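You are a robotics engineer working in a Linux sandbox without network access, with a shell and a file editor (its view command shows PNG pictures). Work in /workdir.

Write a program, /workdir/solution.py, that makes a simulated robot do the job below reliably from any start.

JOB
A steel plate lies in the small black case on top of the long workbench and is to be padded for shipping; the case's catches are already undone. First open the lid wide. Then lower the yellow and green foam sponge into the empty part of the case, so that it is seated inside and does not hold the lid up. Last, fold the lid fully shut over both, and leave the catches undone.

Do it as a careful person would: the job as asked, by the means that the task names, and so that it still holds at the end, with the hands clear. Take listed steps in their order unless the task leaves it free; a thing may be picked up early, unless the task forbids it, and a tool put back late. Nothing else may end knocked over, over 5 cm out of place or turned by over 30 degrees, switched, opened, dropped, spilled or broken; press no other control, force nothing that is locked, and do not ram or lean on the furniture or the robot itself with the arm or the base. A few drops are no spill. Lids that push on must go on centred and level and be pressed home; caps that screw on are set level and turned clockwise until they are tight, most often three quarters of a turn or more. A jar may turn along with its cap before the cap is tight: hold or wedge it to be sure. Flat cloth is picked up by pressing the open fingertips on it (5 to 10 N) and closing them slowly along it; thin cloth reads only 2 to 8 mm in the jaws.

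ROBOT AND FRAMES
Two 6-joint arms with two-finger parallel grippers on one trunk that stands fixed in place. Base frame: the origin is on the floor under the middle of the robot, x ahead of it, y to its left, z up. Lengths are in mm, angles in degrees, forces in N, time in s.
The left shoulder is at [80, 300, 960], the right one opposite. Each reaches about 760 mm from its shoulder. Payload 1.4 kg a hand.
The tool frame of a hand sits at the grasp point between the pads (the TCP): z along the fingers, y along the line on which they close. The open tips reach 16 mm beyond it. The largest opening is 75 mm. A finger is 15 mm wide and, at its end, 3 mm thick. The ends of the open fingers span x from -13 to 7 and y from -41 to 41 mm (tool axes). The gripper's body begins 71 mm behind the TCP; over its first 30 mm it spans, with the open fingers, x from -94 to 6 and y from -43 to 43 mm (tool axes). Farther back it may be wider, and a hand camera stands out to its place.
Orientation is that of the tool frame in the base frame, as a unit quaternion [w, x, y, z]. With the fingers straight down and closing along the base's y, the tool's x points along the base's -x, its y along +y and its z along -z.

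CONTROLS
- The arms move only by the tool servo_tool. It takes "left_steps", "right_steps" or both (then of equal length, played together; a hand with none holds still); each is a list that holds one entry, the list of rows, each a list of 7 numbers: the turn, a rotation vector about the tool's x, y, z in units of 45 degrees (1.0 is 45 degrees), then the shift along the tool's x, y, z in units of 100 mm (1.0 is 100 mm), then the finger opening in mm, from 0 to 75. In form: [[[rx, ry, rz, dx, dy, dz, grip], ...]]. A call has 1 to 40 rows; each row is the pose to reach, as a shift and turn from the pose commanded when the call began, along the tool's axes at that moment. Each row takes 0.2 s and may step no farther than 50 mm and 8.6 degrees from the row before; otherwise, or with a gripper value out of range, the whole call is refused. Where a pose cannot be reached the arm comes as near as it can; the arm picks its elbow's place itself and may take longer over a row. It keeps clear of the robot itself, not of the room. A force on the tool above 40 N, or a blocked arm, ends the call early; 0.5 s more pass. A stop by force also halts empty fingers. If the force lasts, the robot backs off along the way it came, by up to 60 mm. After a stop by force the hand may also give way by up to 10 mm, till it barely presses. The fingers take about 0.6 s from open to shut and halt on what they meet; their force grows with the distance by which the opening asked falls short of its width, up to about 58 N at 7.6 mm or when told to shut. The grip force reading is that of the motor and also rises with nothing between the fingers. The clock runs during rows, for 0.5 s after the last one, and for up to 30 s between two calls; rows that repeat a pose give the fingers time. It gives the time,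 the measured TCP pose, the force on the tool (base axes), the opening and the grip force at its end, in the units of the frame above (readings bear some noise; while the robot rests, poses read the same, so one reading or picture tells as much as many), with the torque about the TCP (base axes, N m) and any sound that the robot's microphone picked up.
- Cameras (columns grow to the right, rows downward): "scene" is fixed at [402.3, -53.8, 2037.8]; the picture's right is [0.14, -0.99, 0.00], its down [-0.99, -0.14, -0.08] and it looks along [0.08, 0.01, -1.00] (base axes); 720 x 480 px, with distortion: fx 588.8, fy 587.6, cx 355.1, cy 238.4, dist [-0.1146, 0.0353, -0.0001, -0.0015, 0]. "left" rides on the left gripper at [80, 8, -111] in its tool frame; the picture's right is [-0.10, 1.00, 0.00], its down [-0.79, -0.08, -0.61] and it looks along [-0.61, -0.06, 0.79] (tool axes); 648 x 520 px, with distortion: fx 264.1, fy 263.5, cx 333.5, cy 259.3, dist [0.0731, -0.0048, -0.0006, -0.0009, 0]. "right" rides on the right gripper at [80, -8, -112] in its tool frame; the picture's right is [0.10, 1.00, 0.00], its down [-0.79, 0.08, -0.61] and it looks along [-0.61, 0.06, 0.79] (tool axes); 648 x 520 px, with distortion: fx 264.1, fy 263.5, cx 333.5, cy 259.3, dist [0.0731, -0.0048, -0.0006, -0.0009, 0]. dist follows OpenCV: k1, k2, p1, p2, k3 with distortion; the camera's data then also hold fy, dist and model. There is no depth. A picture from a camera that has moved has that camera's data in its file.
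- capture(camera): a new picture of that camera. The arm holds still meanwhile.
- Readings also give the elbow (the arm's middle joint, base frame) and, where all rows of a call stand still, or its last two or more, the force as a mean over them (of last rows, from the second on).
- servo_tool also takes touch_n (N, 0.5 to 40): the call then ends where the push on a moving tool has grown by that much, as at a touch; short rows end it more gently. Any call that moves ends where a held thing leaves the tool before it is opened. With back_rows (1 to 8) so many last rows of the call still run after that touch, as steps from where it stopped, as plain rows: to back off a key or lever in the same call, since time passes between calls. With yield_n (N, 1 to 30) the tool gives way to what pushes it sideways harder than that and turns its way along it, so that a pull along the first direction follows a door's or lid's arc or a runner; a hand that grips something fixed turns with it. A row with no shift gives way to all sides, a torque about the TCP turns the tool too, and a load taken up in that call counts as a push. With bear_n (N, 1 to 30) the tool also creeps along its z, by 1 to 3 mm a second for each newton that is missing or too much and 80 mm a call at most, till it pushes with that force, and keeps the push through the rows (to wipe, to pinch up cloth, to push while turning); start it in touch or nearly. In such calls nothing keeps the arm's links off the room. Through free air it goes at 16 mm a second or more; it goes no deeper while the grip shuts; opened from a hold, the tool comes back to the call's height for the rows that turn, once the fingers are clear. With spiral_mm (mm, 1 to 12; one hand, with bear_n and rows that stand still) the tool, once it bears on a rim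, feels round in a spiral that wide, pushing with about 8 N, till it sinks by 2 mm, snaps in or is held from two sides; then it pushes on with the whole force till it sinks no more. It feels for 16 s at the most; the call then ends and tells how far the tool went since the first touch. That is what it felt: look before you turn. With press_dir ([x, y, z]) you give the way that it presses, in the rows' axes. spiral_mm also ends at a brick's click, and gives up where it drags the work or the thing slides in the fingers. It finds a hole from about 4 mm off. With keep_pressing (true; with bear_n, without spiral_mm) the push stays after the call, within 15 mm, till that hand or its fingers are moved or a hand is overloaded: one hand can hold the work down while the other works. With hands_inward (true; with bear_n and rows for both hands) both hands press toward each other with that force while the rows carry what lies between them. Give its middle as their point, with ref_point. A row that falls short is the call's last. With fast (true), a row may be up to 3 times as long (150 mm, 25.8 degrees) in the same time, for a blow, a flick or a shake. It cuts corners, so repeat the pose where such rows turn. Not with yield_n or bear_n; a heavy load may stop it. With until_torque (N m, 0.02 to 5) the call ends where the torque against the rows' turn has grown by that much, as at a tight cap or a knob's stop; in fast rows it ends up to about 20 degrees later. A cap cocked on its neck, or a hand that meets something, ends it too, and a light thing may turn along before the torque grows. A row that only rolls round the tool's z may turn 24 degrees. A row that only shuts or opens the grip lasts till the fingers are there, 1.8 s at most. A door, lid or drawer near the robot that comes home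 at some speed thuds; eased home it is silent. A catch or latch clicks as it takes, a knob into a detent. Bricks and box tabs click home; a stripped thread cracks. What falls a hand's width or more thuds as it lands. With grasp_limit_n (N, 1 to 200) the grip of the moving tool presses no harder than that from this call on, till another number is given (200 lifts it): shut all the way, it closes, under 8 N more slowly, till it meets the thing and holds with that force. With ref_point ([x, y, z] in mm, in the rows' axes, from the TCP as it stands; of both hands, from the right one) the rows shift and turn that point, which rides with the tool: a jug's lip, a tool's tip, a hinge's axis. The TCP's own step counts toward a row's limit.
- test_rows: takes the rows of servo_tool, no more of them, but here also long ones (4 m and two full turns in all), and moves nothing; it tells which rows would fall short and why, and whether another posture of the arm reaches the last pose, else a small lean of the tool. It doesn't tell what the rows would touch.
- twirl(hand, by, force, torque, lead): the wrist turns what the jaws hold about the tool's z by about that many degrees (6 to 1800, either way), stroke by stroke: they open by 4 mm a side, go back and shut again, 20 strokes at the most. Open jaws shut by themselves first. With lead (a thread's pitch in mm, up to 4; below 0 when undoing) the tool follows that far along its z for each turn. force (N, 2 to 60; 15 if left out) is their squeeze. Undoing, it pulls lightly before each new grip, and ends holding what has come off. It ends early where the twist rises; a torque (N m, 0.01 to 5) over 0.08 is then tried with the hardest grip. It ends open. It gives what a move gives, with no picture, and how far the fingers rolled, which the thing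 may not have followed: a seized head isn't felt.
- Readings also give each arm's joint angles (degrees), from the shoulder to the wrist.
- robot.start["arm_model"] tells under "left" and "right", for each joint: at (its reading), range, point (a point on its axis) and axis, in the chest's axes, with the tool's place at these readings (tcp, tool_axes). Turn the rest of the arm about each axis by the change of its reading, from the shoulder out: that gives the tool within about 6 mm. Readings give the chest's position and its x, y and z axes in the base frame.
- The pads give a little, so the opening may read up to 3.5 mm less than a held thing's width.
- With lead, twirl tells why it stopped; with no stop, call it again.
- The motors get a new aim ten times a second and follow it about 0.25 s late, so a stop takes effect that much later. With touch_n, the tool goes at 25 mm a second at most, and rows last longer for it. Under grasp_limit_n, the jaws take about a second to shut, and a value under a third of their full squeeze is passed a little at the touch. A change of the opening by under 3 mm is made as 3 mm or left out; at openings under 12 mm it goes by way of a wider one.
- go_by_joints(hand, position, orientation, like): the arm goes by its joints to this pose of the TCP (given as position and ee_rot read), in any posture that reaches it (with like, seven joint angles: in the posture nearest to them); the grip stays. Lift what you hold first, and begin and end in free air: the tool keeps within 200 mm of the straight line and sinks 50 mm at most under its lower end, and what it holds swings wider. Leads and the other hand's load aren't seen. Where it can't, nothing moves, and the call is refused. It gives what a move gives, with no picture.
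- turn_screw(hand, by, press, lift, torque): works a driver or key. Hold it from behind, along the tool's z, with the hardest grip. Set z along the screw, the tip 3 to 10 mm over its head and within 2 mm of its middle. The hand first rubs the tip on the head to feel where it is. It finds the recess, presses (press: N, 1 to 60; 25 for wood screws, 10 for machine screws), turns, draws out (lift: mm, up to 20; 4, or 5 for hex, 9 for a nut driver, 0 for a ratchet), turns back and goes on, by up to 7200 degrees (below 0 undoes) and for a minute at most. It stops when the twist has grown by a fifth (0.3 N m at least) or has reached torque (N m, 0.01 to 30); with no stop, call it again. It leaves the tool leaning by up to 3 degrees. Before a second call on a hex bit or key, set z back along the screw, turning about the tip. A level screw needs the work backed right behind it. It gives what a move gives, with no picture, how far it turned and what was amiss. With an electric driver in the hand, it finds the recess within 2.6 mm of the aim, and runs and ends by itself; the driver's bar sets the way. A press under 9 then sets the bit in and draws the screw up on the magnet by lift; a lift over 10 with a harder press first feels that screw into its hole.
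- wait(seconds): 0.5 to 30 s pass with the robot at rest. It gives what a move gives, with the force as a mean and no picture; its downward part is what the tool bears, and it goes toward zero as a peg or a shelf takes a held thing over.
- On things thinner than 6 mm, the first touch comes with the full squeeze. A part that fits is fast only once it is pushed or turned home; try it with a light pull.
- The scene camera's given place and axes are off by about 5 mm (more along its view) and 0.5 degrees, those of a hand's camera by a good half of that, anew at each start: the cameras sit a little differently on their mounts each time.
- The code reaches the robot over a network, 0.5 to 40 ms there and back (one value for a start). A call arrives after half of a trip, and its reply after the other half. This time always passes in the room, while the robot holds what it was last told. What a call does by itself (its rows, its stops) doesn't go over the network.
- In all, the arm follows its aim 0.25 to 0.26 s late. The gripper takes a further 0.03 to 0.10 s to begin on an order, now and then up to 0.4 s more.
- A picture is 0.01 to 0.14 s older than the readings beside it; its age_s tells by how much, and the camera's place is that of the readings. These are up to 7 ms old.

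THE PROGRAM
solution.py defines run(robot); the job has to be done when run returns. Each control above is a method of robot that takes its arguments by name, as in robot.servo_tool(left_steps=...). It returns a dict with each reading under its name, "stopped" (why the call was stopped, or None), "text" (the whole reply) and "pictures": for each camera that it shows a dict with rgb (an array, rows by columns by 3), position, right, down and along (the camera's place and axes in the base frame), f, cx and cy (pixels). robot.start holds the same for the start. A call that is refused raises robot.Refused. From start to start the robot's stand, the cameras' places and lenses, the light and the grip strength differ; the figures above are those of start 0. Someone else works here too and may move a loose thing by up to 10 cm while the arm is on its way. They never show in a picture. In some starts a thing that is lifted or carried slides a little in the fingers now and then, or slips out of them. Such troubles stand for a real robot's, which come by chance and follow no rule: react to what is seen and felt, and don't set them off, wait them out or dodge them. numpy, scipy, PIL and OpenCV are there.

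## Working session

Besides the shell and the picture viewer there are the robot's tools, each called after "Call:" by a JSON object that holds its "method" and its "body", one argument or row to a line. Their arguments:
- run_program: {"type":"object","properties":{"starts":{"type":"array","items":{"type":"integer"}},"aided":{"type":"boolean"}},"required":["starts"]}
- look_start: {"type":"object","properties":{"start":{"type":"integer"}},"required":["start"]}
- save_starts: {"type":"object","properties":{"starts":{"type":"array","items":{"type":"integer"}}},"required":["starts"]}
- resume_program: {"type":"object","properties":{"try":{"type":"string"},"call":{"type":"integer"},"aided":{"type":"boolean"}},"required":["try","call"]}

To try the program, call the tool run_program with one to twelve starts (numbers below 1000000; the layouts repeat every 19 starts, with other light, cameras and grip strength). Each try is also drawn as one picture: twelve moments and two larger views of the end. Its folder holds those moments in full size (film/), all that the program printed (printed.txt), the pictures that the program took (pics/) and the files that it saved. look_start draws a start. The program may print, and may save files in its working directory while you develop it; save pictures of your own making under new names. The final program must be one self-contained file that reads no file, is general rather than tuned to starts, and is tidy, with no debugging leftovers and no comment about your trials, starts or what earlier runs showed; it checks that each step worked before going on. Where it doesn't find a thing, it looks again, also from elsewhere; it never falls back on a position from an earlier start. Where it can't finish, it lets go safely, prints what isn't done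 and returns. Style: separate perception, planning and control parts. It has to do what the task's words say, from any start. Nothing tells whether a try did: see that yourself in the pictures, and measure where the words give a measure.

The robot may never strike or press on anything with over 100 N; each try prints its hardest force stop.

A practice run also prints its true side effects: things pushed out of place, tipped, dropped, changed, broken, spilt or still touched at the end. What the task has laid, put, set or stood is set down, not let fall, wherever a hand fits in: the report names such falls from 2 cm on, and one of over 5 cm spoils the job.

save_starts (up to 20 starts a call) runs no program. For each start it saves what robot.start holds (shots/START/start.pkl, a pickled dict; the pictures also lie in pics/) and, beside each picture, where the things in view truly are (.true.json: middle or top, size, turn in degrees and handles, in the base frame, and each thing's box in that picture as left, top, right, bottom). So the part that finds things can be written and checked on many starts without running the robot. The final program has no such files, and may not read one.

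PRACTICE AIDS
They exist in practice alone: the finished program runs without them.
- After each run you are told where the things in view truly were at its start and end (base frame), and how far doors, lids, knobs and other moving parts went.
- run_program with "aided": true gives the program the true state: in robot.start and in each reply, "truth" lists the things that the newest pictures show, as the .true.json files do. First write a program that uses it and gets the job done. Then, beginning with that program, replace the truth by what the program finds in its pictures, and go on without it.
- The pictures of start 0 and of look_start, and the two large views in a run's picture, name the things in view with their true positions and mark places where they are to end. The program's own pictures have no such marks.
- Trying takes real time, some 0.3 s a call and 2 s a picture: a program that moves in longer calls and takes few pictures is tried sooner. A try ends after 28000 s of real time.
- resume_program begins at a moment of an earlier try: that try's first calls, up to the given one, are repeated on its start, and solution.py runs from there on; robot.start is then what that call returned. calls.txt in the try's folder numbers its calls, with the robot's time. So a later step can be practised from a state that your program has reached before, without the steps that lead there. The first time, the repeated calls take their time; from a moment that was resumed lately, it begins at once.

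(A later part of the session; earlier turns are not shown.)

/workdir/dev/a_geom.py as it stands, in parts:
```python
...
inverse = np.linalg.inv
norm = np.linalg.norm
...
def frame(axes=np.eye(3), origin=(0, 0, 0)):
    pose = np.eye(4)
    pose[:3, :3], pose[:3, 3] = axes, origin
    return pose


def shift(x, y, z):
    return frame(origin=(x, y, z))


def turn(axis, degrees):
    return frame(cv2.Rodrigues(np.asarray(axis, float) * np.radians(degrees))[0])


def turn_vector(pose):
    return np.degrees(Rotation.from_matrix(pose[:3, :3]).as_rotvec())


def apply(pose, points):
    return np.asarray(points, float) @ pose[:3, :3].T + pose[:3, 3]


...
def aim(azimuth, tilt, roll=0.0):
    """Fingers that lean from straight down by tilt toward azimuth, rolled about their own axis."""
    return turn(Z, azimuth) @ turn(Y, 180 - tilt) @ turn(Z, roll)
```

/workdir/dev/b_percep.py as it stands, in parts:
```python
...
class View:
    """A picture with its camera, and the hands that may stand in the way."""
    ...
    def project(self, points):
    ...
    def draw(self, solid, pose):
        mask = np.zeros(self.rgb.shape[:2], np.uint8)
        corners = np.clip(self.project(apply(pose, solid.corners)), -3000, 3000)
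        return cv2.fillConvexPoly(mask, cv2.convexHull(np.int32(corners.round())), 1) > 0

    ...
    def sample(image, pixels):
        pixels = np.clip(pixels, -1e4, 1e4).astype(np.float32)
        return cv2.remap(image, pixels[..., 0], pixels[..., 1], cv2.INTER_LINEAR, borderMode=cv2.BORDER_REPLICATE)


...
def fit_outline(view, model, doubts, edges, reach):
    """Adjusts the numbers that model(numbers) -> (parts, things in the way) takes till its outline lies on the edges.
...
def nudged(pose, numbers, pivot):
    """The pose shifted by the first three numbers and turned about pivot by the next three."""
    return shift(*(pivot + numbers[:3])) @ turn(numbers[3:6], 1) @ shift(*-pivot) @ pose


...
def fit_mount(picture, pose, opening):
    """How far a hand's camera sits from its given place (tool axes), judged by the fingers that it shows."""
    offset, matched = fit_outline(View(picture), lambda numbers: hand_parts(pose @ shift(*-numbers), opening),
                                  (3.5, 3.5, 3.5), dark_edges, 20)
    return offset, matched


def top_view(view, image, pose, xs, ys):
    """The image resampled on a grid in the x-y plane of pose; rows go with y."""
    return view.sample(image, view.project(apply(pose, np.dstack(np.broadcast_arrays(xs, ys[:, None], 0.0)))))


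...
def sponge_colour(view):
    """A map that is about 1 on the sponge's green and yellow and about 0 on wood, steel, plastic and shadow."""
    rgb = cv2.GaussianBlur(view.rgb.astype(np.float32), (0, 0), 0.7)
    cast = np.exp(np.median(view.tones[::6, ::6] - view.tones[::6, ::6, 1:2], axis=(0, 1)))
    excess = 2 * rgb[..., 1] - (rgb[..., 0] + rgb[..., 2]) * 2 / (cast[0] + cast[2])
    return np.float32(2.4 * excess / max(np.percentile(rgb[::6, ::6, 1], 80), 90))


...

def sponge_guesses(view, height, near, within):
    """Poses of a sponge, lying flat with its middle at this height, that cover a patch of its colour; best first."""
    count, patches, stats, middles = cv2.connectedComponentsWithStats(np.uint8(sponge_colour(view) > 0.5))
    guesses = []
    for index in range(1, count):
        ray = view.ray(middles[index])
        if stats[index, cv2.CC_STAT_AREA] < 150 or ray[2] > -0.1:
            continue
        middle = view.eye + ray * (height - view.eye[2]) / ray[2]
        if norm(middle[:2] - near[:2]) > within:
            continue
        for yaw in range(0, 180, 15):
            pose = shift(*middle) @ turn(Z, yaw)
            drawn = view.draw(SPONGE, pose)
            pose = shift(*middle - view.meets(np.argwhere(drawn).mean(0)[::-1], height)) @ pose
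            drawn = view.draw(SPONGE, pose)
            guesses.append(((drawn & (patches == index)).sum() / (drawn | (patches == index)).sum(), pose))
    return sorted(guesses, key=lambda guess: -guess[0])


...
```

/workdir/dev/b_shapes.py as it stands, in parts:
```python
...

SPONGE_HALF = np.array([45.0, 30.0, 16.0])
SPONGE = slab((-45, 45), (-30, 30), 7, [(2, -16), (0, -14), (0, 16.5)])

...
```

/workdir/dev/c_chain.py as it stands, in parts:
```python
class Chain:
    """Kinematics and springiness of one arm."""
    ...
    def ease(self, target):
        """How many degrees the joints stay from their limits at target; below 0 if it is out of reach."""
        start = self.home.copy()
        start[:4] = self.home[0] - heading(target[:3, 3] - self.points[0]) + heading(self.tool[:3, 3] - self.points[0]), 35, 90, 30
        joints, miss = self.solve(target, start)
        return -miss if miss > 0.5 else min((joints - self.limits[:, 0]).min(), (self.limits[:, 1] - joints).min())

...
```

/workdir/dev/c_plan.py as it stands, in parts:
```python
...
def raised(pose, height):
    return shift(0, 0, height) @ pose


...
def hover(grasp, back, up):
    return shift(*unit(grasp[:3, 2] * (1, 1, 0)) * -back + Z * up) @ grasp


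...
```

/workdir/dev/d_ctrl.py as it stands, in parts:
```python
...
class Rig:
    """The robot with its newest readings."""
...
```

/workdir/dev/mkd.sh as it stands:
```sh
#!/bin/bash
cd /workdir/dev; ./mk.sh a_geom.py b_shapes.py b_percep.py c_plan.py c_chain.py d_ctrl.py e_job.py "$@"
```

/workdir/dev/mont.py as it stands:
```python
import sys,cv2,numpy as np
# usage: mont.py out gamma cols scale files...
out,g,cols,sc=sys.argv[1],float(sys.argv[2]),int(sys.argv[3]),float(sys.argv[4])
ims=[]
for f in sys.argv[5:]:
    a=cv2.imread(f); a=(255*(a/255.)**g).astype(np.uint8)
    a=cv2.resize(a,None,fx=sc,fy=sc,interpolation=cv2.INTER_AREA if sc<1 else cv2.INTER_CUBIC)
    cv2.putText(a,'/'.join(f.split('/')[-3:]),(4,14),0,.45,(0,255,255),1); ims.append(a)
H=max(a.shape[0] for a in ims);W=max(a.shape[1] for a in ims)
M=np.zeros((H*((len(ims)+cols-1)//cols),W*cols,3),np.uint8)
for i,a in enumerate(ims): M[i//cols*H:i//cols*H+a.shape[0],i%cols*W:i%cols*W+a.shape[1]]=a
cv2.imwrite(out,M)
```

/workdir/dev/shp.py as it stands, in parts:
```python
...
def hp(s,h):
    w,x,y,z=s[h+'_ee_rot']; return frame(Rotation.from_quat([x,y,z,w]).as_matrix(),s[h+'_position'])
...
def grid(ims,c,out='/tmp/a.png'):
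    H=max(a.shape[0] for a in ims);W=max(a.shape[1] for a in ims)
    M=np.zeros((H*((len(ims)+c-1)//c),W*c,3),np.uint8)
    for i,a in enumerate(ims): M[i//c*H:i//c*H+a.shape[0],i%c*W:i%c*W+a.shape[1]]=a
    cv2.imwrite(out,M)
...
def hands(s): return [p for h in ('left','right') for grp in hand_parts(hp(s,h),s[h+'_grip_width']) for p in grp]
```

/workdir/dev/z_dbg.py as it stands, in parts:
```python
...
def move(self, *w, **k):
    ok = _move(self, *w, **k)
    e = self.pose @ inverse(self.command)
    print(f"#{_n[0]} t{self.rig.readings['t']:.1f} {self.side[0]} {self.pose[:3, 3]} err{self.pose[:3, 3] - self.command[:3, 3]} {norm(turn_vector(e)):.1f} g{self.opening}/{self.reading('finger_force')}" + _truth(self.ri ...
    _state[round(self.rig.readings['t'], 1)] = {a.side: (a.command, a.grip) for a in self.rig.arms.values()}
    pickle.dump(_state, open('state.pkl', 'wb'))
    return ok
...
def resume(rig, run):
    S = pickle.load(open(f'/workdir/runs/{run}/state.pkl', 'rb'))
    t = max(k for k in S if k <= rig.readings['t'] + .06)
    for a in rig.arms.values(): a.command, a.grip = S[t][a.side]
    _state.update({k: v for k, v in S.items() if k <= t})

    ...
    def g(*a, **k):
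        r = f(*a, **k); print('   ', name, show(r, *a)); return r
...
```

View /tmp/a.png

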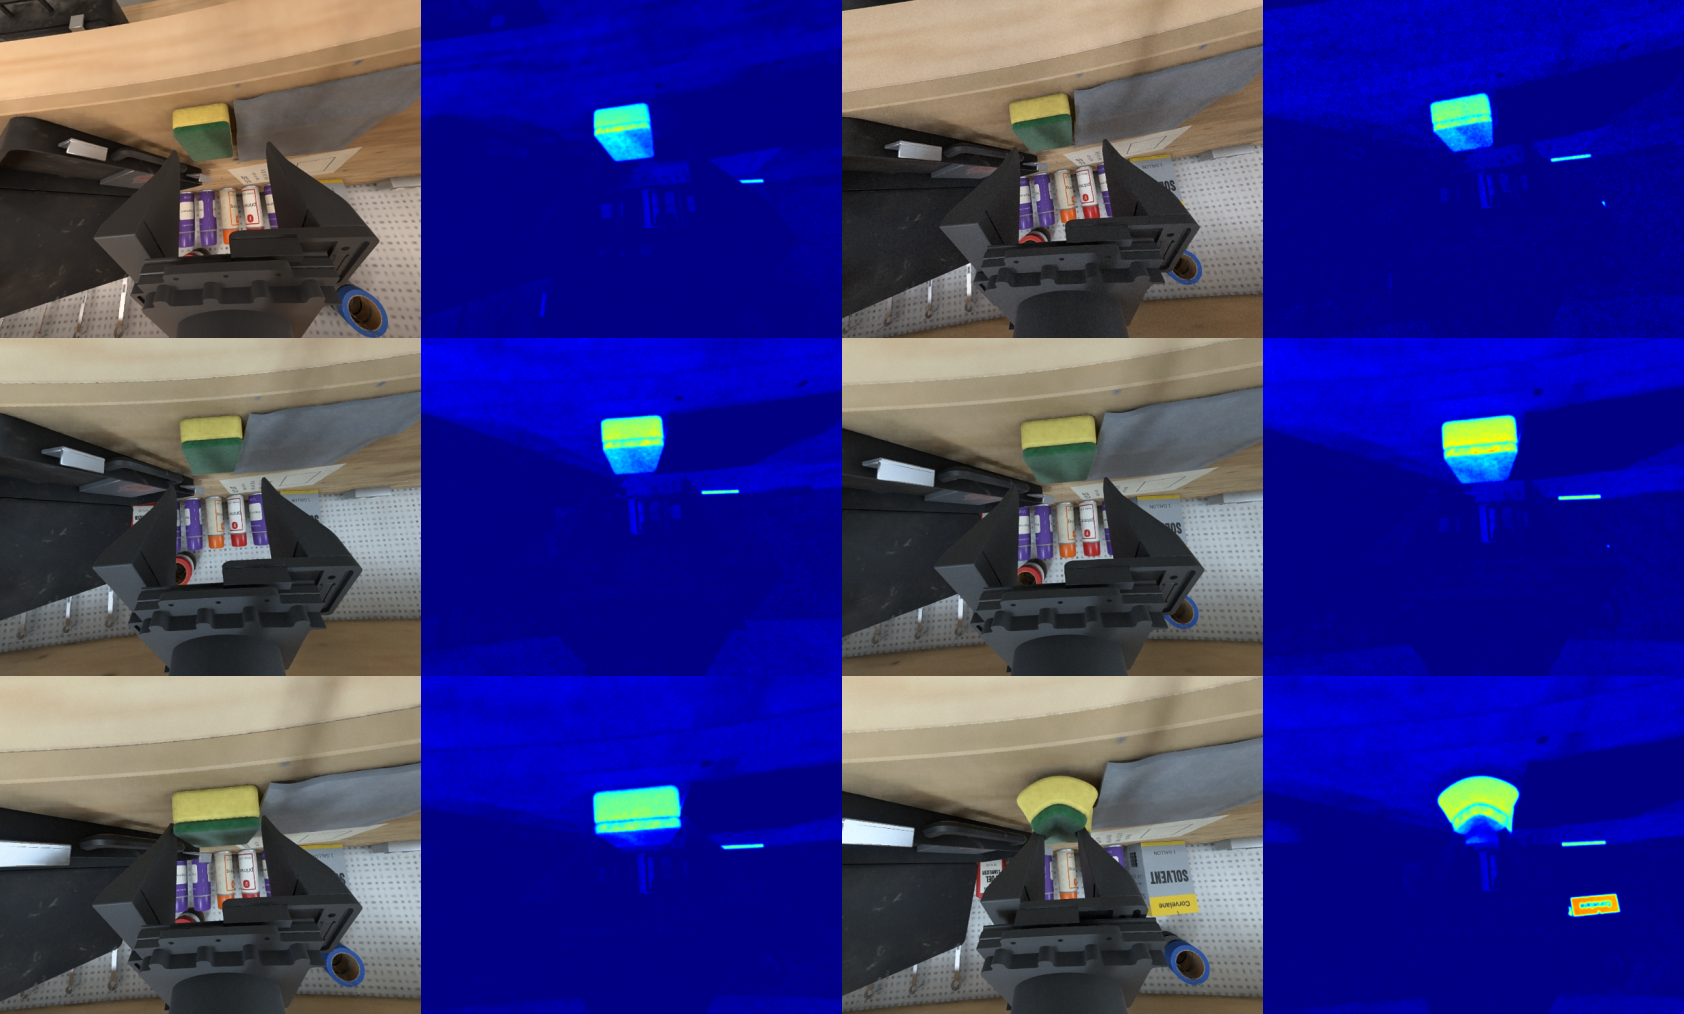

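```bash
cd /workdir; cat > dev/u2.py <<'E'
exec(open('/workdir/dev/shp.py').read())
import sys
ims=[]
for f in ['runs/014_start1/snap030_scene.pkl','runs/014_start1/snap053_scene.pkl','runs/015_start2/snap029_scene.pkl','runs/015_start2/snap053_scene.pkl','runs/015_start4/snap029_scene.pkl','runs/015_start3/snap029_scene.pkl']:
    s=pickle.load(open(f,'rb')); cam=f.split('_')[-1][:-4]
    v=View(s['pictures'][cam],hands(s))
    T=s['truth']; T=T['things'] if isinstance(T,dict) else T
    c=[t for t in T if t['name']=='sponge'][0]
    u,w=v.project(np.array(c['centre'],float)).astype(int)
    sl=np.s_[w-50:w+50,u-50:u+50]
    ims+= [v.rgb[sl][...,::-1], cv2.applyColorMap(np.uint8(np.clip(sponge_colour(v)[sl]/2,0,1)*255),cv2.COLORMAP_JET)]
print(c)
ims=[cv2.resize(a,None,fx=2.5,fy=2.5,interpolation=cv2.INTER_CUBIC) for a in ims]
grid(ims,6)
E
python3 dev/u2.py; python3 dev/mont.py /tmp/b.png 0.7 3 0.7 runs/015_start2/pics/0{6[0-9],7[0-9],8[0-9],9[0-9]}_{left,right}.png 2>/dev/null || python3 dev/mont.py /tmp/b.png 0.7 3 0.7 $(ls runs/015_start2/pics/*.png | tail -8 | grep -v scene | tail -6)
```

```text
{'name': 'sponge', 'centre': [470.0, 140.0, 936.0], 'corners': [[425.0, 110.0, 923.0], [515.0, 110.0, 923.0], [515.0, 170.0, 923.0], [425.0, 170.0, 923.0]], 'top_z': 952.0}
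```

View /tmp/a.png

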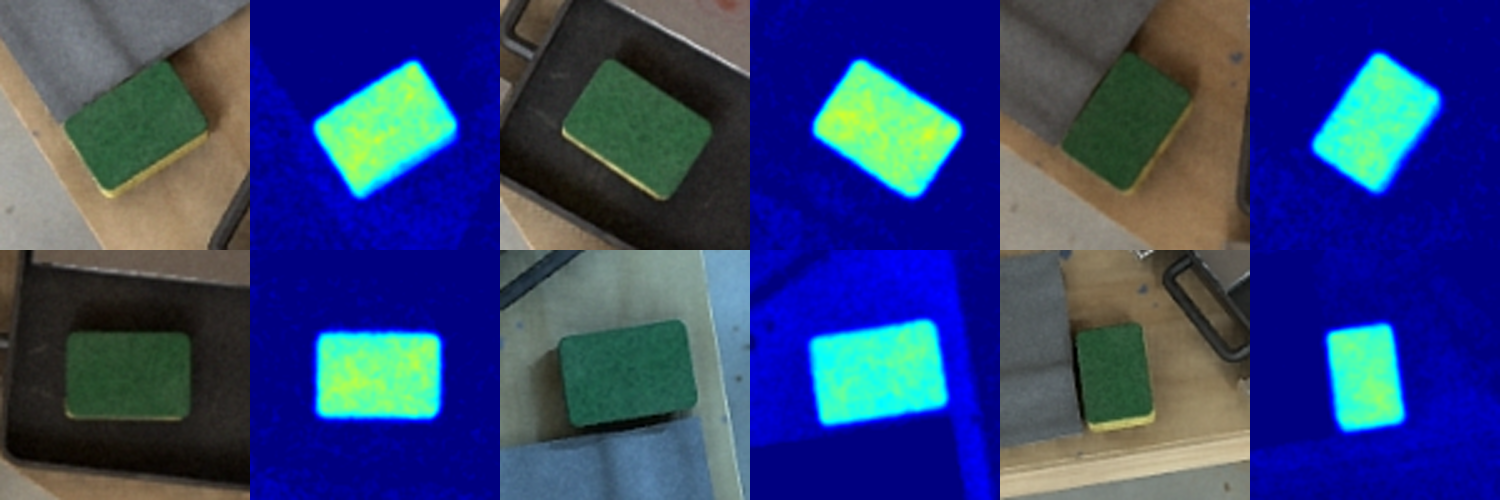

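View /tmp/b.png

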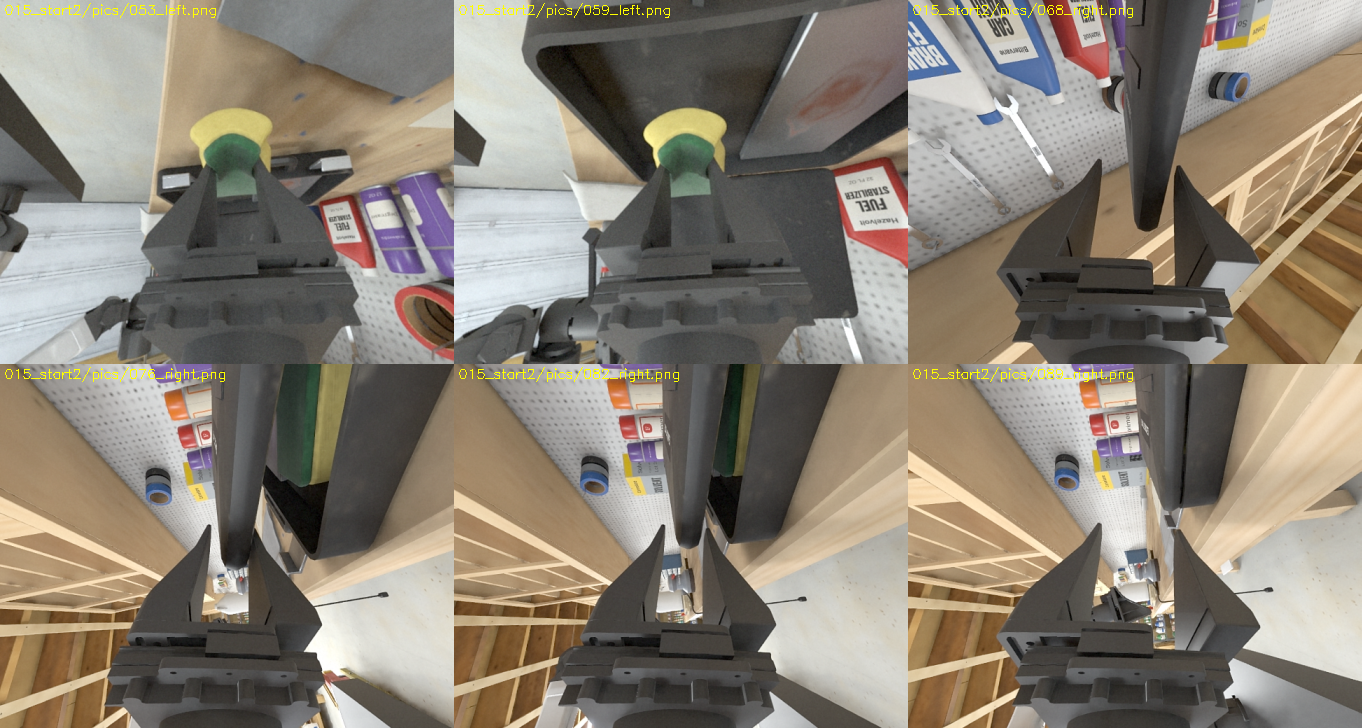

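```bash
cd /workdir; python3 - <<'E'
import re
p='dev/b_percep.py'; s=open(p).read()
i=s.index('def sponge_guesses')
s=s[:i]+'''def sponge_patches(view):
    """The masks of the patches that have the sponge's colour."""
    count, labels, stats, _ = cv2.connectedComponentsWithStats(np.uint8(sponge_colour(view) > 0.45))
    return [labels == index for index in range(1, count) if stats[index, cv2.CC_STAT_AREA] > 250]


def centroid(mask):
    return np.argwhere(mask).mean(0)[::-1]


def cover_patch(view, patch, attitude, heights):
    """The sponge in this attitude, set so that it covers the patch, its middle within heights; and their overlap."""
    pixel = middle = centroid(patch)
    distance = view.focal[0] * np.sqrt(4 * SPONGE_HALF[0] * SPONGE_HALF[1] / patch.sum())
    for _ in range(4):
        ray = view.ray(pixel)
        distance = np.clip(distance, *sorted((np.array(heights) - view.eye[2]) / min(ray[2], -0.01)))
        pose = shift(*view.eye + distance * ray) @ attitude
        drawn = view.draw(SPONGE, pose)
        if distance < 70 or not drawn.any():
            return pose, 0.0
        pixel = pixel + middle - centroid(drawn)
        distance *= np.sqrt(drawn.sum() / patch.sum())
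    return pose, (drawn & patch).sum() / (drawn | patch).sum()


def find_sponge(view, near, within, heights, doubts):
    """The pose of the sponge, its middle within these heights and not far from near, or None."""
    guesses = [cover_patch(view, patch, turn(Z, yaw), heights)
               for patch in sponge_patches(view) for yaw in range(0, 180, 15)]
    guesses = sorted((guess for guess in guesses if guess[1] > 0.5 and norm(guess[0][:2, 3] - near[:2]) < within),
                     key=lambda guess: -guess[1])
    sponge, matched = max((fit_sponge(view, pose, doubts, reach=8) for pose, _ in guesses[:3]),
                          key=lambda fit: fit[1], default=(None, 0))
    return sponge if matched > 0.55 else None
'''
open(p,'w').write(s)
E
cat > dev/u3.py <<'E'
exec(open('/workdir/dev/shp.py').read())
import sys
ims=[]
_f=fit_sponge
def fit_sponge(*a,**k):
    r=_f(*a,**k); print('   ',r[0][:3,3],turn_vector(r[0]),round(r[1],2)); return r
for f in sys.argv[1:]:
    s=pickle.load(open(f,'rb')); cam=f.split('_')[-1][:-4]
    off=0
    if cam!='scene':
        n=int(f.split('start')[1].split('/')[0]); off=hp(s,cam)[:3,:3]@fit_mount(s['pictures'][cam],hp(s,cam),s[cam+'_grip_width'])[0]
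    v=View(s['pictures'][cam],hands(s),off)
    T=s['truth']; T=T['things'] if isinstance(T,dict) else T
    c=np.array([t for t in T if t['name']=='sponge'][0]['centre'],float)
    print(f,c); t=time.time()
    if cam=='scene': P=find_sponge(v,c,200,(c[2]-1,c[2]+1),(10,10,1,.01,.01,10))
    else: P=find_sponge(v,c,200,(c[2]-30,c[2]+30),(15,15,15,4,4,10))
    print('  t',round(time.time()-t,2))
    if P is None: continue
    u,w=v.project(P[:3,3]).astype(int); R=40 if cam=='scene' else 100
    ims.append(draw(v,[(SPONGE,P)],[],160/R,(u-R,w-R,2*R,2*R)))
grid(ims,5)
E
python3 dev/u3.py runs/014_start1/snap0{30,53}_scene.pkl runs/015_start2/snap053_scene.pkl runs/015_start[234]/snap031_left.pkl runs/014_start1/snap03[248]_left.pkl runs/015_start2/snap037_left.pkl
```

```text
runs/014_start1/snap030_scene.pkl [470.  90. 936.]
    [472.24  84.74 937.02] [-0.    0.    1.94] 0.93
    [474.62  83.39 937.  ] [ -0.     0.   170.63] 0.68
    [473.94  83.92 937.01] [-0.    0.    7.91] 0.75
  t 0.19
runs/014_start1/snap053_scene.pkl [ 512. -136.  941.]
    [ 516.86 -142.23  942.01] [  0.     0.   118.42] 0.62
    [ 516.81 -142.67  942.01] [  0.     0.   107.75] 0.62
    [ 515.84 -139.92  942.  ] [  0.    -0.   129.79] 0.52
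  t 0.13
runs/015_start2/snap053_scene.pkl [460. -39. 941.]
    [463.01 -40.87 942.01] [  0.     0.   118.99] 0.65
    [461.58 -37.71 942.01] [  0.    -0.   129.96] 0.69
    [462.62 -38.86 942.  ] [ -0.    -0.   109.08] 0.42
  t 0.13
runs/015_start2/snap031_left.pkl [420. 190. 936.]
    [410.15 184.76 940.74] [-1.67  2.72 -0.16] 0.97
    [419.85 183.86 933.79] [ 0.92 -0.62  5.81] 0.66
    [409.83 184.55 940.9 ] [  4.42   3.13 179.28] 1.0
  t 0.14
runs/015_start3/snap031_left.pkl [470. 140. 936.]
    [463.33 134.07 959.04] [-0.7  -1.37  1.47] 0.95
    [463.11 134.07 959.12] [   1.91   -1.12 -178.74] 0.97
    [464.72 133.98 958.3 ] [-0.36 -1.79  1.81] 0.97
  t 0.14
runs/015_start4/snap031_left.pkl [470.  90. 936.]
    [457.08  71.84 965.29] [-2.52 -1.7   2.19] 0.92
    [485.21  56.   947.08] [ -0.01   1.   151.05] 0.31
    [474.43  64.23 953.89] [ -0.49   3.41 168.58] 0.38
  t 0.2
runs/014_start1/snap032_left.pkl [470.  90. 936.]
    [460.48  81.6  949.01] [ 0.13  1.24 -1.57] 0.87
    [462.53  81.73 948.08] [  1.07   0.42 176.79] 0.87
    [470.28  81.38 944.39] [ 1.58 -1.12  2.75] 0.69
  t 0.21
runs/014_start1/snap034_left.pkl [470.  90. 936.]
    [464.88  85.71 945.81] [  0.79   0.64 176.25] 0.73
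    [462.87  85.23 946.68] [ 0.34  1.08 -1.16] 0.8
    [480.05  82.66 936.07] [1.99 0.54 3.75] 0.46
  t 0.21
runs/014_start1/snap038_left.pkl [470.  90. 936.]
    [502.72  81.72 920.36] [ 0.1  -0.23 88.24] 0.94
    [502.59  81.02 920.38] [-0.42  0.45 85.03] 0.93
    [502.44  82.33 920.49] [ 0.8  -1.   91.07] 0.94
  t 0.21
runs/015_start2/snap037_left.pkl [420. 190. 936.]
    [445.74 185.66 901.21] [-0.99  0.77 91.5 ] 0.58
    [445.01 186.21 901.75] [ 0.7  -0.66 94.06] 0.56
    [442.51 182.52 903.07] [-0.86  0.47 75.03] 0.28
  t 0.22
```

View /tmp/a.png

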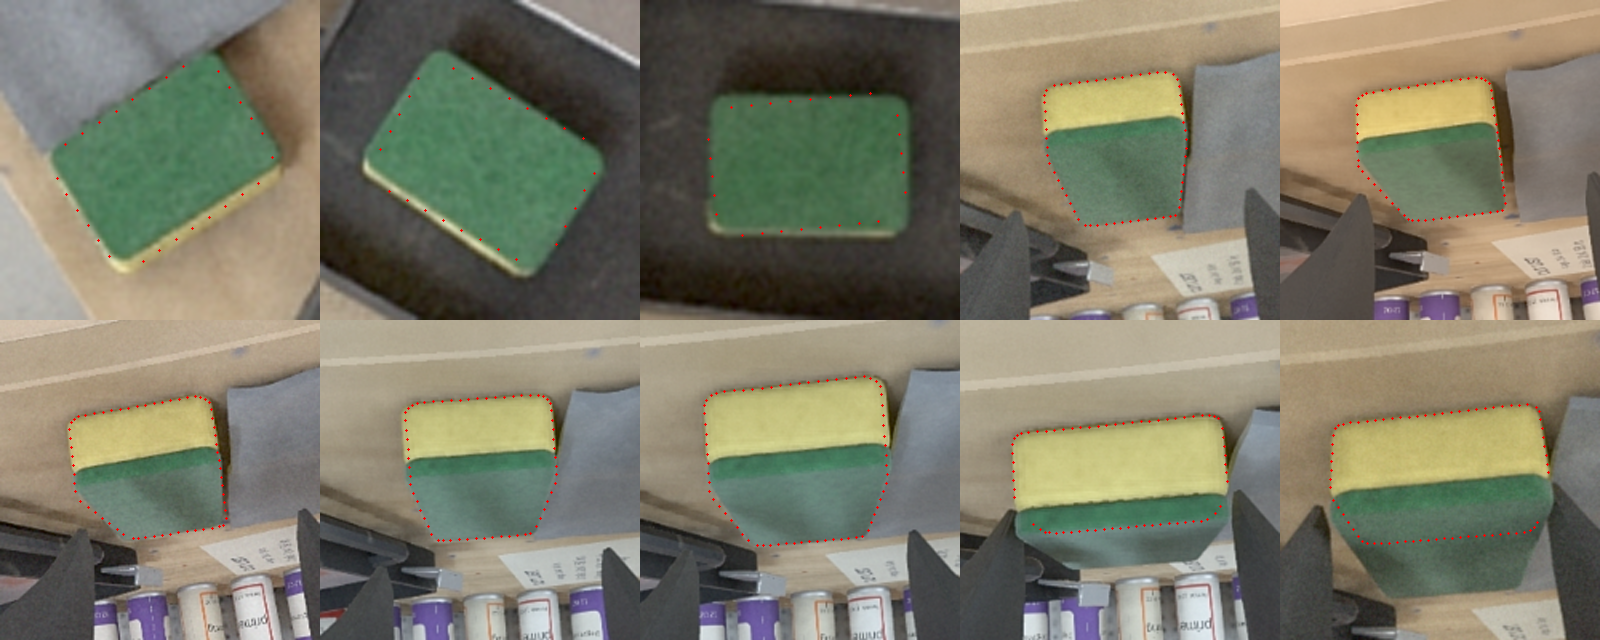

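```bash
cd /workdir; sed -n '56,70p' runs/014_start1/calls.txt | cut -c1-400; python3 - <<'E'
import pickle
for f in ['runs/014_start1/snap053_scene.pkl','runs/015_start2/snap072_right.pkl']:
    s=pickle.load(open(f,'rb')); print([k for k in s]); print(s['text'][:900]); print({k:s[k] for k in s if 'sound' in k or 'heard' in k})
print(s['arm_model']['left'])
E
sed -n '/tilt/,/seated/p' runs/015_start2/printed.txt | cut -c1-150
```

```text
56 101.2 s servo_tool
57 109.7 s servo_tool
58 111.5 s servo_tool
59 111.5 s capture
60 113.9 s servo_tool
61 115.0 s servo_tool
62 116.2 s servo_tool
63 117.3 s servo_tool
64 117.3 s capture
65 119.1 s servo_tool
66 120.4 s servo_tool
67 121.5 s servo_tool
68 122.7 s servo_tool
69 124.8 s servo_tool
70 126.3 s servo_tool
['stopped', 'text', 't', 'left_position', 'left_ee_rot', 'left_wrist_force', 'left_ft_torque', 'left_grip_width', 'left_finger_force', 'left_joint angles', 'left_elbow', 'right_position', 'right_ee_rot', 'right_wrist_force', 'right_ft_torque', 'right_grip_width', 'right_finger_force', 'right_joint angles', 'right_elbow', 'chest position', 'chest axes', 'truth', 'pictures', 'arm_model', "left joints allow a turn about the tool's z of", 'taken', "right joints allow a turn about the tool's z of", 'left_mean force', 'right_mean force', 'left hand out of reach, approached as far as the arm can']
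taken
{}
['stopped', 'text', 't', 'left_position', 'left_ee_rot', 'left_wrist_force', 'left_ft_torque', 'left_grip_width', 'left_finger_force', 'left_joint angles', 'left_elbow', 'right_position', 'right_ee_rot', 'right_wrist_force', 'right_ft_torque', 'right_grip_width', 'right_finger_force', 'right_joint angles', 'right_elbow', 'chest position', 'chest axes', 'truth', 'pictures', 'arm_model', "left joints allow a turn about the tool's z of", 'taken', "right joints allow a turn about the tool's z of", 'left_mean force', 'right_mean force', 'heard']
taken
{'heard': 'thud'}
{'at': [0.25, 4.8, 0.0, 87.44, 87.65, 90.5, -0.26], 'range': [[-148.0, 173.0], [-88.0, 118.0], [0.0, 0.0], [2.0, 175.0], [-88.0, 88.0], [2.0, 178.0], [-118.0, 118.0]], 'point': [[60.0, 300.0, -40.9], [80.0, 299.9, 0.0], [80.0, 299.9, 0.0], [102.1, 299.8, 263.1], [349.3, 298.7, 313.4], [388.9, 298.6, 239.5], [349.5, 299.0, 204.1]], 'axis': [[0.0, 0.0, -1.0], [0.0043, 1.0, 0.0], [0.0, 0.0, 0.0], [0.0043, 1.0, 0.0], [0.0043, 1.0, 0.0], [1.0, -0.0043, 0.0019], [-0.002, -0.0086, 1.0]], 'slides': [False, False, False, False, False, False, False], 'tcp': [305.7, 300.6, 73.1], 'tool_axes': [[-1.0, 0.0089, -0.0019], [0.0088, 0.9999, 0.0087], [0.002, 0.0086, -1.0]]}
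    tilt 35
#30 t57.9 l [ 338.6  192.7 1014.5] err[-4.3  1.6 -3. ] 1.0 g75.1/0.0 lid=105 sp=[420, 190, 936],None case=[521, -3, 939],-152
    fit_sponge [409.5 184.5 941.9] d[-4.5  1.5  5.9] rot [-1.9  2.9 -0.2] m 0.97
    fit_sponge [409.4 184.4 941.9] d[-3.6  6.   5.9] rot [  4.5   3.2 179.3] m 1.00
    fit_sponge [409.3 184.7 942. ] d[-3.1 -0.8  6. ] rot [-1.8  2.9  0.3] m 0.98
#32 t59.6 l [370.6 187.1 988.5] err[-4.5  1.  -1.9] 0.5 g75.1/0.2 lid=105 sp=[420, 190, 936],None case=[521, -3, 939],-152
    fit_sponge [410.1 186.5 942.2] d[0.7 2.1 0.3] rot [-2.1  3.6 -0.3] m 0.99
#34 t61.2 l [387.6 186.9 977.5] err[-2.8  0.6 -1.3] 0.5 g75.1/0.0 lid=105 sp=[420, 190, 936],None case=[521, -3, 939],-152
#35 t62.8 l [393.8 185.2 961. ] err[ 0.1 -1.2  4.8] 0.5 g75.1/0.0 lid=105 sp=[420, 190, 936],None case=[521, -3, 939],-152
#36 t63.7 l [391.2 187.1 953.5] err[-0.1 -0.8  2.2] 0.2 g75.1/0.0 lid=105 sp=[420, 190, 936],None case=[521, -3, 939],-152
    fit_sponge [410.1 189.3 941.1] d[-0.1  2.8 -1.1] rot [-2.3  3.8 -0.4] m 0.75
    tool in sponge [-19.6  -2.8  11.1]
#38 t68.1 l [392.4 187.2 954.7] err[ 1.1 -0.7  3.4] 0.5 g36.5/6.2 lid=105 sp=[421, 188, 937],None case=[521, -3, 939],-152
#39 t69.5 l [390.6 188.  970.4] err[-0.7  0.1 -5.9] 0.6 g30.6/7.3 lid=105 sp=[419, 189, 949],None case=[521, -3, 939],-152
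    fit_sponge [406.5 190.9 954. ] d[-1.5  0.8 -2.4] rot [-2.5  3.3 -1. ] m 0.26
#41 t73.3 l [396.6 183.4 999.5] err[-1.6  0.3 -0.5] 0.6 g30.6/6.1 lid=105 sp=[411, 158, 977],None case=[521, -3, 939],-152
    fit_case [-2.6 -2.9  3.6] [-1.6  0.7  0.1] ang 105.0 m 1.00 pivot in case [-21.5 354.2  38.3]
#43 t74.8 l [ 401.3  174.1 1003.7] err[-0.6  3.1 -0.6] 0.4 g30.6/6.6 lid=105 sp=[416, 149, 982],None case=[521, -3, 939],-152
#44 t78.8 l [ 466.1   34.5 1010. ] err[-0.7  1.   2.6] 0.6 g30.6/6.7 lid=105 sp=[482, 9, 988],None case=[521, -3, 939],-152
#45 t80.7 l [ 441.2   -9.9 1006.5] err[-2.7  3.   0.6] 0.6 g30.6/6.7 lid=105 sp=[457, -35, 984],None case=[521, -3, 939],-152
#46 t81.6 l [ 445.1  -13.  1009.8] err[-0.4  1.4  2.3] 0.4 g30.6/6.1 lid=105 sp=[462, -38, 987],None case=[521, -3, 939],-152
    fit_sponge [458.8 -25.6 994.8] d[ 2.6  1.  -0.1] rot [ -4.8  -0.6 -65.8] m 0.36
#48 t83.3 l [440.2 -14.5 977.1] err[ 1.   0.5 -5.7] 1.2 g30.6/6.8 lid=105 sp=[458, -38, 953],None case=[521, -3, 939],-152
#49 t85.0 l [440.2 -16.8 966.6] err[ 2.2 -0.5  1.2] 0.4 g30.8/7.5 lid=105 sp=[458, -39, 944],None case=[521, -3, 939],-152
    sponge in case [-67.7 141.2 -15.2] felt [ 0.2 -0.3 -0.4]
#50 t87.0 l [440.7 -16.4 966.6] err[ 2.7 -0.1  1.2] 0.4 g75.1/0.0 lid=105 sp=[460, -39, 941],None case=[521, -3, 939],-152
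#51 t89.3 l [ 431.8   -0.8 1015.3] err[ 0.  -2.  -9.1] 0.8 g75.1/0.0 lid=105 sp=[460, -39, 941],None case=[521, -3, 939],-152
#52 t93.5 l [ 271.2  398.5 1016.7] err[ 1.2 -1.5  1.7] 0.8 g75.1/0.1 lid=105 sp=[460, -39, 941],None case=[521, -3, 939],-152
    fit_case [-0.   0.  -0.2] [-0. -0.  0.] ang 105.0 m 0.93 pivot in case [  0.  110.    0.2]
    fit_sponge [462.9 -40.9 941. ] d[ 0.1 -2.3  0. ] rot [  0.    0.  119.5] m 0.77
    fit_sponge [462.9 -38.5 941. ] d[0.  0.4 0. ] rot [  0.    0.  130.1] m 0.69
    fit_sponge [462.8 -38.6 941. ] d[-0.2 -0.2  0. ] rot [ -0.   -0.  109.3] m 0.42
    seated True [-71.2 123.6 -16.5]
```

```bash
cd /workdir; cat > dev/u4.py <<'E'
exec(open('/workdir/dev/shp.py').read())
import json
R=[]
for n in range(19):
    s=pickle.load(open(f'shots/{n}/start.pkl','rb')); v=View(s['pictures']['scene'],hands(s))
    T=json.load(open(glob.glob(f'shots/{n}/pics/*scene.true.json')[0])); T=T['things'] if isinstance(T,dict) else T
    t=[t for t in T if t['name']=='sponge']
    if not t: continue
    t=t[0]; c=np.array(t['centre'],float)
    P=find_sponge(v,c,60,(935,937),(10,10,1,.01,.01,10))
    if P is None: print(n,None); continue
    col=sponge_colour(v); xs=np.arange(-65,65.1,.25); ys=np.arange(-50,50.1,.25)
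    im=top_view(v,col,P@shift(0,0,16),xs,ys)
    def ext(p,ax):
        lvl=np.median(p[len(p)//2-60:len(p)//2+60]); a=(lvl+p[:20].mean())/2; b=(lvl+p[-20:].mean())/2
        return ax[np.argmax(p>a)],ax[len(p)-1-np.argmax(p[::-1]>b)]
    ex=ext(im[140:260].mean(0),xs); ey=ext(im[:,160:360].mean(1),ys)
    e=apply(inverse(P),v.eye)
    print(n,round(ex[1]-ex[0]-32*abs(e[0])/e[2],1),round(ey[1]-ey[0]-32*abs(e[1])/e[2],1),(32*e[:2]/e[2]).round(1),{k:t[k] for k in t if k in('size','box')})
E
python3 dev/u4.py
```

```text
0 91.0 60.2 [-2.2 -5.6] {'box': [240, 206, 282, 260]}
1 91.5 59.9 [-2.5 -8.6] {'box': [277, 154, 336, 209]}
2 91.7 59.6 [-1.5 -6.4] {'box': [248, 175, 302, 231]}
3 91.6 62.0 [-11.1  -2.5] {'box': [269, 278, 301, 322]}
4 93.0 63.3 [0.5 0.9] {'box': [333, 344, 389, 386]}
5 91.2 53.8 [  3.8 -15.2] {'box': [344, 176, 395, 218]}
6 92.6 62.0 [-2.9 -6. ] {'box': [232, 202, 279, 259]}
7 91.3 62.5 [-6.7  1.2] {'box': [289, 282, 330, 325]}
8 90.4 61.1 [-10.4  -5.4] {'box': [213, 286, 252, 334]}
9 91.7 61.8 [ 2.5 -4.4] {'box': [423, 224, 468, 280]}
10 92.8 60.3 [ -6.5 -11.2] {'box': [255, 176, 314, 235]}
11 90.0 57.3 [  3.  -13.2] {'box': [348, 190, 400, 233]}
12 92.5 64.2 [-5.8 -0.6] {'box': [277, 288, 321, 334]}
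13 90.0 58.4 [  3.2 -12.6] {'box': [339, 180, 391, 223]}
14 90.8 55.5 [ -5.2 -14.5] {'box': [280, 179, 333, 228]}
15 91.8 60.5 [-6.  -7.7] {'box': [245, 211, 294, 268]}
16 91.0 61.2 [-7.8 -5.3] {'box': [214, 292, 256, 340]}
17 91.3 56.3 [ -5.2 -12.7] {'box': [278, 171, 332, 222]}
18 92.8 56.4 [ -0.5 -12.6] {'box': [324, 165, 372, 203]}
```

```bash
cd /workdir; cat > dev/u5.py <<'E'
exec(open('/workdir/dev/shp.py').read())
import sys
for f in sys.argv[1:]:
    s=pickle.load(open(f,'rb')); cam='left'
    off=hp(s,cam)[:3,:3]@fit_mount(s['pictures'][cam],hp(s,cam),s[cam+'_grip_width'])[0]
    v=View(s['pictures'][cam],hands(s),off)
    T=s['truth']; T=T['things'] if isinstance(T,dict) else T
    c=np.array([t for t in T if t['name']=='sponge'][0]['centre'],float)
    P=find_sponge(v,c,200,(c[2]-30,c[2]+30),(15,15,15,4,4,10))
    colour=np.clip(sponge_colour(v),0,.8)
    def edges(_,px):
        l=v.sample(colour,px); return np.maximum(l[:,:-6]-l[:,6:],0)
    n,m=fit_outline(v,lambda n:([(SPONGE,nudged(P,n,P[:3,3])@np.diag([1+n[6]/45,1+n[7]/30,1,1]))],[]),(20,20,20,4,4,4,5,5),edges,6)
    print(f,n,round(m,2))
E
python3 dev/u5.py runs/015_start[234]/snap031_left.pkl runs/014_start1/snap03[24]_left.pkl runs/015_start2/snap033_left.pkl; python3 - <<'E'
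import pickle
for f in ['runs/014_start1/snap041_left.pkl','runs/014_start1/snap053_scene.pkl']:
    s=pickle.load(open('/workdir/'+f,'rb'));T=s['truth']; T=T['things'] if isinstance(T,dict) else T
    print([t for t in T if t['name']=='sponge'], s['left_position'])
E
```

```text
runs/015_start2/snap031_left.pkl [ 2.05 -0.14 -1.44 -0.37 -0.16  0.32  0.17  0.73] 1.0
runs/015_start3/snap031_left.pkl [ 3.48 -0.51 -1.62 -0.   -0.68  0.22  0.56  0.59] 0.97
runs/015_start4/snap031_left.pkl [ 0.3  -0.84 -0.04 -1.09 -0.18 -1.3  -0.15  0.53] 0.9
runs/014_start1/snap032_left.pkl [ 2.54 -0.32 -1.09 -0.02  0.12  0.86  0.86  1.17] 0.98
runs/014_start1/snap034_left.pkl [ 0.86  0.38 -0.2   0.07  0.29 -0.45  0.75  0.92] 0.85
runs/015_start2/snap033_left.pkl [ 4.19 -0.44 -2.77 -0.17 -0.51  0.04  1.08  1.37] 1.0
[{'name': 'sponge', 'centre': [469.0, 91.0, 948.0], 'corners': [[428.0, 61.0, 941.0], [513.0, 61.0, 934.0], [512.0, 123.0, 936.0], [428.0, 121.0, 941.0]], 'top_z': 967.0}] [439.1, 86.8, 975.0]
[{'name': 'sponge', 'centre': [512.0, -136.0, 941.0], 'corners': [[502.0, -189.0, 928.0], [557.0, -165.0, 928.0], [522.0, -83.0, 928.0], [467.0, -106.0, 928.0]], 'top_z': 957.0}] [270.7, 396.0, 1014.4]
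```

```bash
cd /workdir/dev; cat > x1.py <<'E'

def run(robot):
    S = pickle.load(open('/workdir/runs/014_start1/state.pkl', 'rb'))
    st = pickle.load(open('/workdir/runs/014_start1/snap053_scene.pkl', 'rb'))
    robot.start.setdefault('arm_model', st['arm_model'])
    rig = Rig(robot); resume(rig, '014_start1'); left = rig.arms['left']
    ks = sorted(S); t = rig.readings['t']; nxt = [k for k in ks if k > t + .1]
    print(t, nxt[:2], left.joints, left.command[:3, 3])
    goal = S[nxt[0]]['left'][0]
    print('ease', left.chain.ease(left.command), left.chain.ease(raised(left.command, 30)), left.chain.ease(goal))
    left.move(raised(left.command, 30), goal, step=8)
    print(rig.last['text'][:330], left.joints)
    left.move(left.command, rest=3); print(left.joints)
    left.move(hover(left.command, 50, 0), rest=3); print(left.joints)
E
./mkd.sh z_dbg.py x1.py
```

```text
(no output)
```

Call:
{"method": "resume_program", "body": {
  "try": "014_start1",
  "call": 50,
  "aided": true
}}

```text
start 1: the program ran to its end; ended at 97 s after 3 calls; force stops 0; side effects: none; picture: runs/016_start1/film.png
truly, at the start (base frame, mm): small socket case lid middle [580.0, -120.0, 969.0], turned to -0.0 degrees (shut 0.0, open 105.0); sponge middle [470.0, 90.0, 936.0]; oily rag middle [518.0, 230.0, 924.0], its own corners [[613.0, 332.0, 923.0], [417.0, 326.0, 925.0], [422.0, 129.0, 924.0], [619.0, 132.0, 923.0]], 100% lying open; small socket case right catch middle [428.0, -46.0, 953.0], turned to 80.0 degrees (shut 0.0, open 80.0); small socket case middle [571.0, -103.0, 939.0], turned -152.0 degrees; small socket case left catch middle [603.0, 47.0, 953.0], turned to 80.0 degrees (shut 0.0, open 80.0); bench mat middle [492.0,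 -651.0, 920.0], its own corners [[624.0, -397.0, 923.0], [376.0, -397.0, 903.0], [377.0, -897.0, 892.0], [617.0, -898.0, 923.0]], 96% lying open; steel plate middle [641.0, -88.0, 931.0], turned -62.0 degrees; nailer case left catch middle [546.0, -231.0, 540.0], turned to -0.0 degrees (shut 0.0, open 80.0)
truly, at the end (base frame, mm): small socket case lid middle [650.0, -252.0, 1061.0], turned to 105.0 degrees (shut 0.0, open 105.0); sponge middle [512.0, -136.0, 941.0]; small socket case top [580.0, -120.0, 925.0], turned -152.0 degrees; small socket case right catch middle [428.0, -46.0, 953.0], turned to 80.0 degrees (shut 0.0, open 80.0); small socket case middle [571.0, -103.0, 939.0], turned -152.0 degrees; small socket case left catch middle [603.0, 47.0, 953.0], turned to 80.0 degrees (shut 0.0, open 80.0); steel plate middle [641.0, -88.0, 931.0], turned -62.0 degrees; oily rag middle [518.0, 230.0, 924.0], its own corners [[613.0, 332.0, 923.0], [417.0, 326.0, 925.0], [422.0, 129.0, 924.0], [619.0, 132.0, 923.0]], 100% lying open; bench mat middle [492.0, -651.0, 920.0], its own corners [[624.0, -397.0, 923.0], [376.0, -397.0, 903.0], [377.0, -897.0, 892.0], [617.0, -898.0, 923.0]], 96% lying open; car wash bottle middle [945.0, -327.0, 1027.0], turned -67.0 degrees; tile spacers box middle [744.0, -654.0, 970.0], turned -94.0 degrees; brake fluid bottle middle [934.0, -456.0, 1027.0], turned -85.0 degrees; fuel stabilizer bottle middle [941.0, -199.0, 1027.0], turned -111.0 degrees; paper cut list middle [760.0, 260.0, 920.0], its own corners [[837.0, 419.0, 920.0], [625.0, 374.0, 920.0], [683.0, 101.0, 920.0], [895.0, 146.0, 920.0]], 100% lying open
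truly, parts that move: small socket case lid turns from 0 (shut) to 105 (open) degrees: -0 at the start, -0 to 105 on the way, 105 at the end; small socket case right catch turns from 0 (shut) to 80 (open) degrees: 80 at the start, 80 to 80 on the way, 80 at the end; small socket case left catch turns from 0 (shut) to 80 (open) degrees: 80 at the start, 80 to 80 on the way, 80 at the end; nailer case left catch turns from 0 (shut) to 80 (open) degrees: -0 at the start, -0 to -0 on the way, -0 at the end
91.4 [93.7, 98.8] [ 38.2  51.8  41.4  43.7  66.  -20.8] [ 500.1 -114.2  965.3]
ease 38.537900263518544 19.057127756898918 18.446756010972955
#1 t93.8 l [ 488.9 -101.1 1035. ] err[-0.2 -2.8  7.2] 1.3 g74.8/0.1 lid=105 sp=[512, -136, 941],None case=[571, -103, 939],-152
t: 93.8
left_position: [488.9, -101.1, 1035.0]
left_ee_rot: [0.326, 0.515, 0.754, -0.245]
left_wrist_force: [-5.3, 3.5, -2.6]
left_ft_torque: [-0.05, -0.04, 0.09]
left_grip_width: 74.8
left_finger_force: 0.1
left_joint angles: [37.8, 53.7, 0.0, 22.6, 60.7, 65.8, -21.2]
left_elbow: [244.1, 157.1, 1115.9]
right_position: [545.8, - [ 37.8  53.7  22.6  60.7  65.8 -21.2]
#2 t95.1 l [ 488.9 -101.1 1035.1] err[-0.2 -2.8  7.3] 1.3 g74.8/0.1 lid=105 sp=[512, -136, 941],None case=[571, -103, 939],-152
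[ 37.8  53.6  22.6  60.7  65.8 -21.2]
#3 t96.8 l [ 472.6  -54.2 1035. ] err[-1.3 -3.5  7.2] 0.9 g74.8/0.2 lid=105 sp=[512, -136, 941],None case=[571, -103, 939],-152
[ 34.5  35.4  54.8  48.4  63.6 -24. ]
```

```bash
cd /workdir; sed -i 's/SPONGE_HALF = np.array(\[45.0, 30.0, 16.0\])/SPONGE_HALF = np.array([46.5, 31.5, 16.0])/; s/SPONGE = slab((-45, 45), (-30, 30), 7,/SPONGE = slab((-46.5, 46.5), (-31.5, 31.5), 7,/' dev/b_shapes.py; cat > dev/u6.py <<'E'
exec(open('/workdir/dev/shp.py').read())
for f in ('c_plan.py','c_chain.py'): exec(open('/workdir/dev/'+f).read())
s=pickle.load(open('shots/1/start.pkl','rb'))
ch=Chain(s['arm_model']['left'],frame(np.transpose(s['chest axes']),s['chest position']))
case=shift(632,-217,958)@turn(Z,28)
t=time.time()
for x,y,yaw in [(-67,143,-90),(-67,143,-75),(-55,145,-90),(-55,145,-80),(-50,150,-90)]:
  for tilt in (40,44,48):
    bed=case@shift(x,y,-17)@turn(Z,yaw); g=bed@shift(-20,0,11.5)
    print(x,y,yaw,tilt,[round(ch.ease(raised(g@aim(0,tilt+e),up))) for up,e in ((0,0),(25,0),(50,0),(25,5),(50,10))])
print(time.time()-t)
E
python3 dev/u6.py
```

```text
-67 143 -90 40 [36, 16, -10, 44, 50]
-67 143 -90 44 [49, 41, 28, 55, 60]
-67 143 -90 48 [58, 52, 45, 64, 68]
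-67 143 -75 40 [43, 32, -4, 50, 56]
-67 143 -75 44 [53, 47, 38, 59, 65]
-67 143 -75 48 [63, 57, 51, 68, 73]
-55 145 -90 40 [32, -2, -12, 42, 48]
-55 145 -90 44 [47, 38, 22, 53, 58]
-55 145 -90 48 [57, 51, 42, 62, 66]
-55 145 -80 40 [39, 26, -7, 48, 54]
-55 145 -80 44 [52, 44, 33, 58, 63]
-55 145 -80 48 [61, 55, 48, 67, 71]
-50 150 -90 40 [35, 12, -10, 44, 50]
-50 150 -90 44 [48, 40, 26, 54, 59]
-50 150 -90 48 [57, 52, 44, 63, 66]
0.32543110847473145
```

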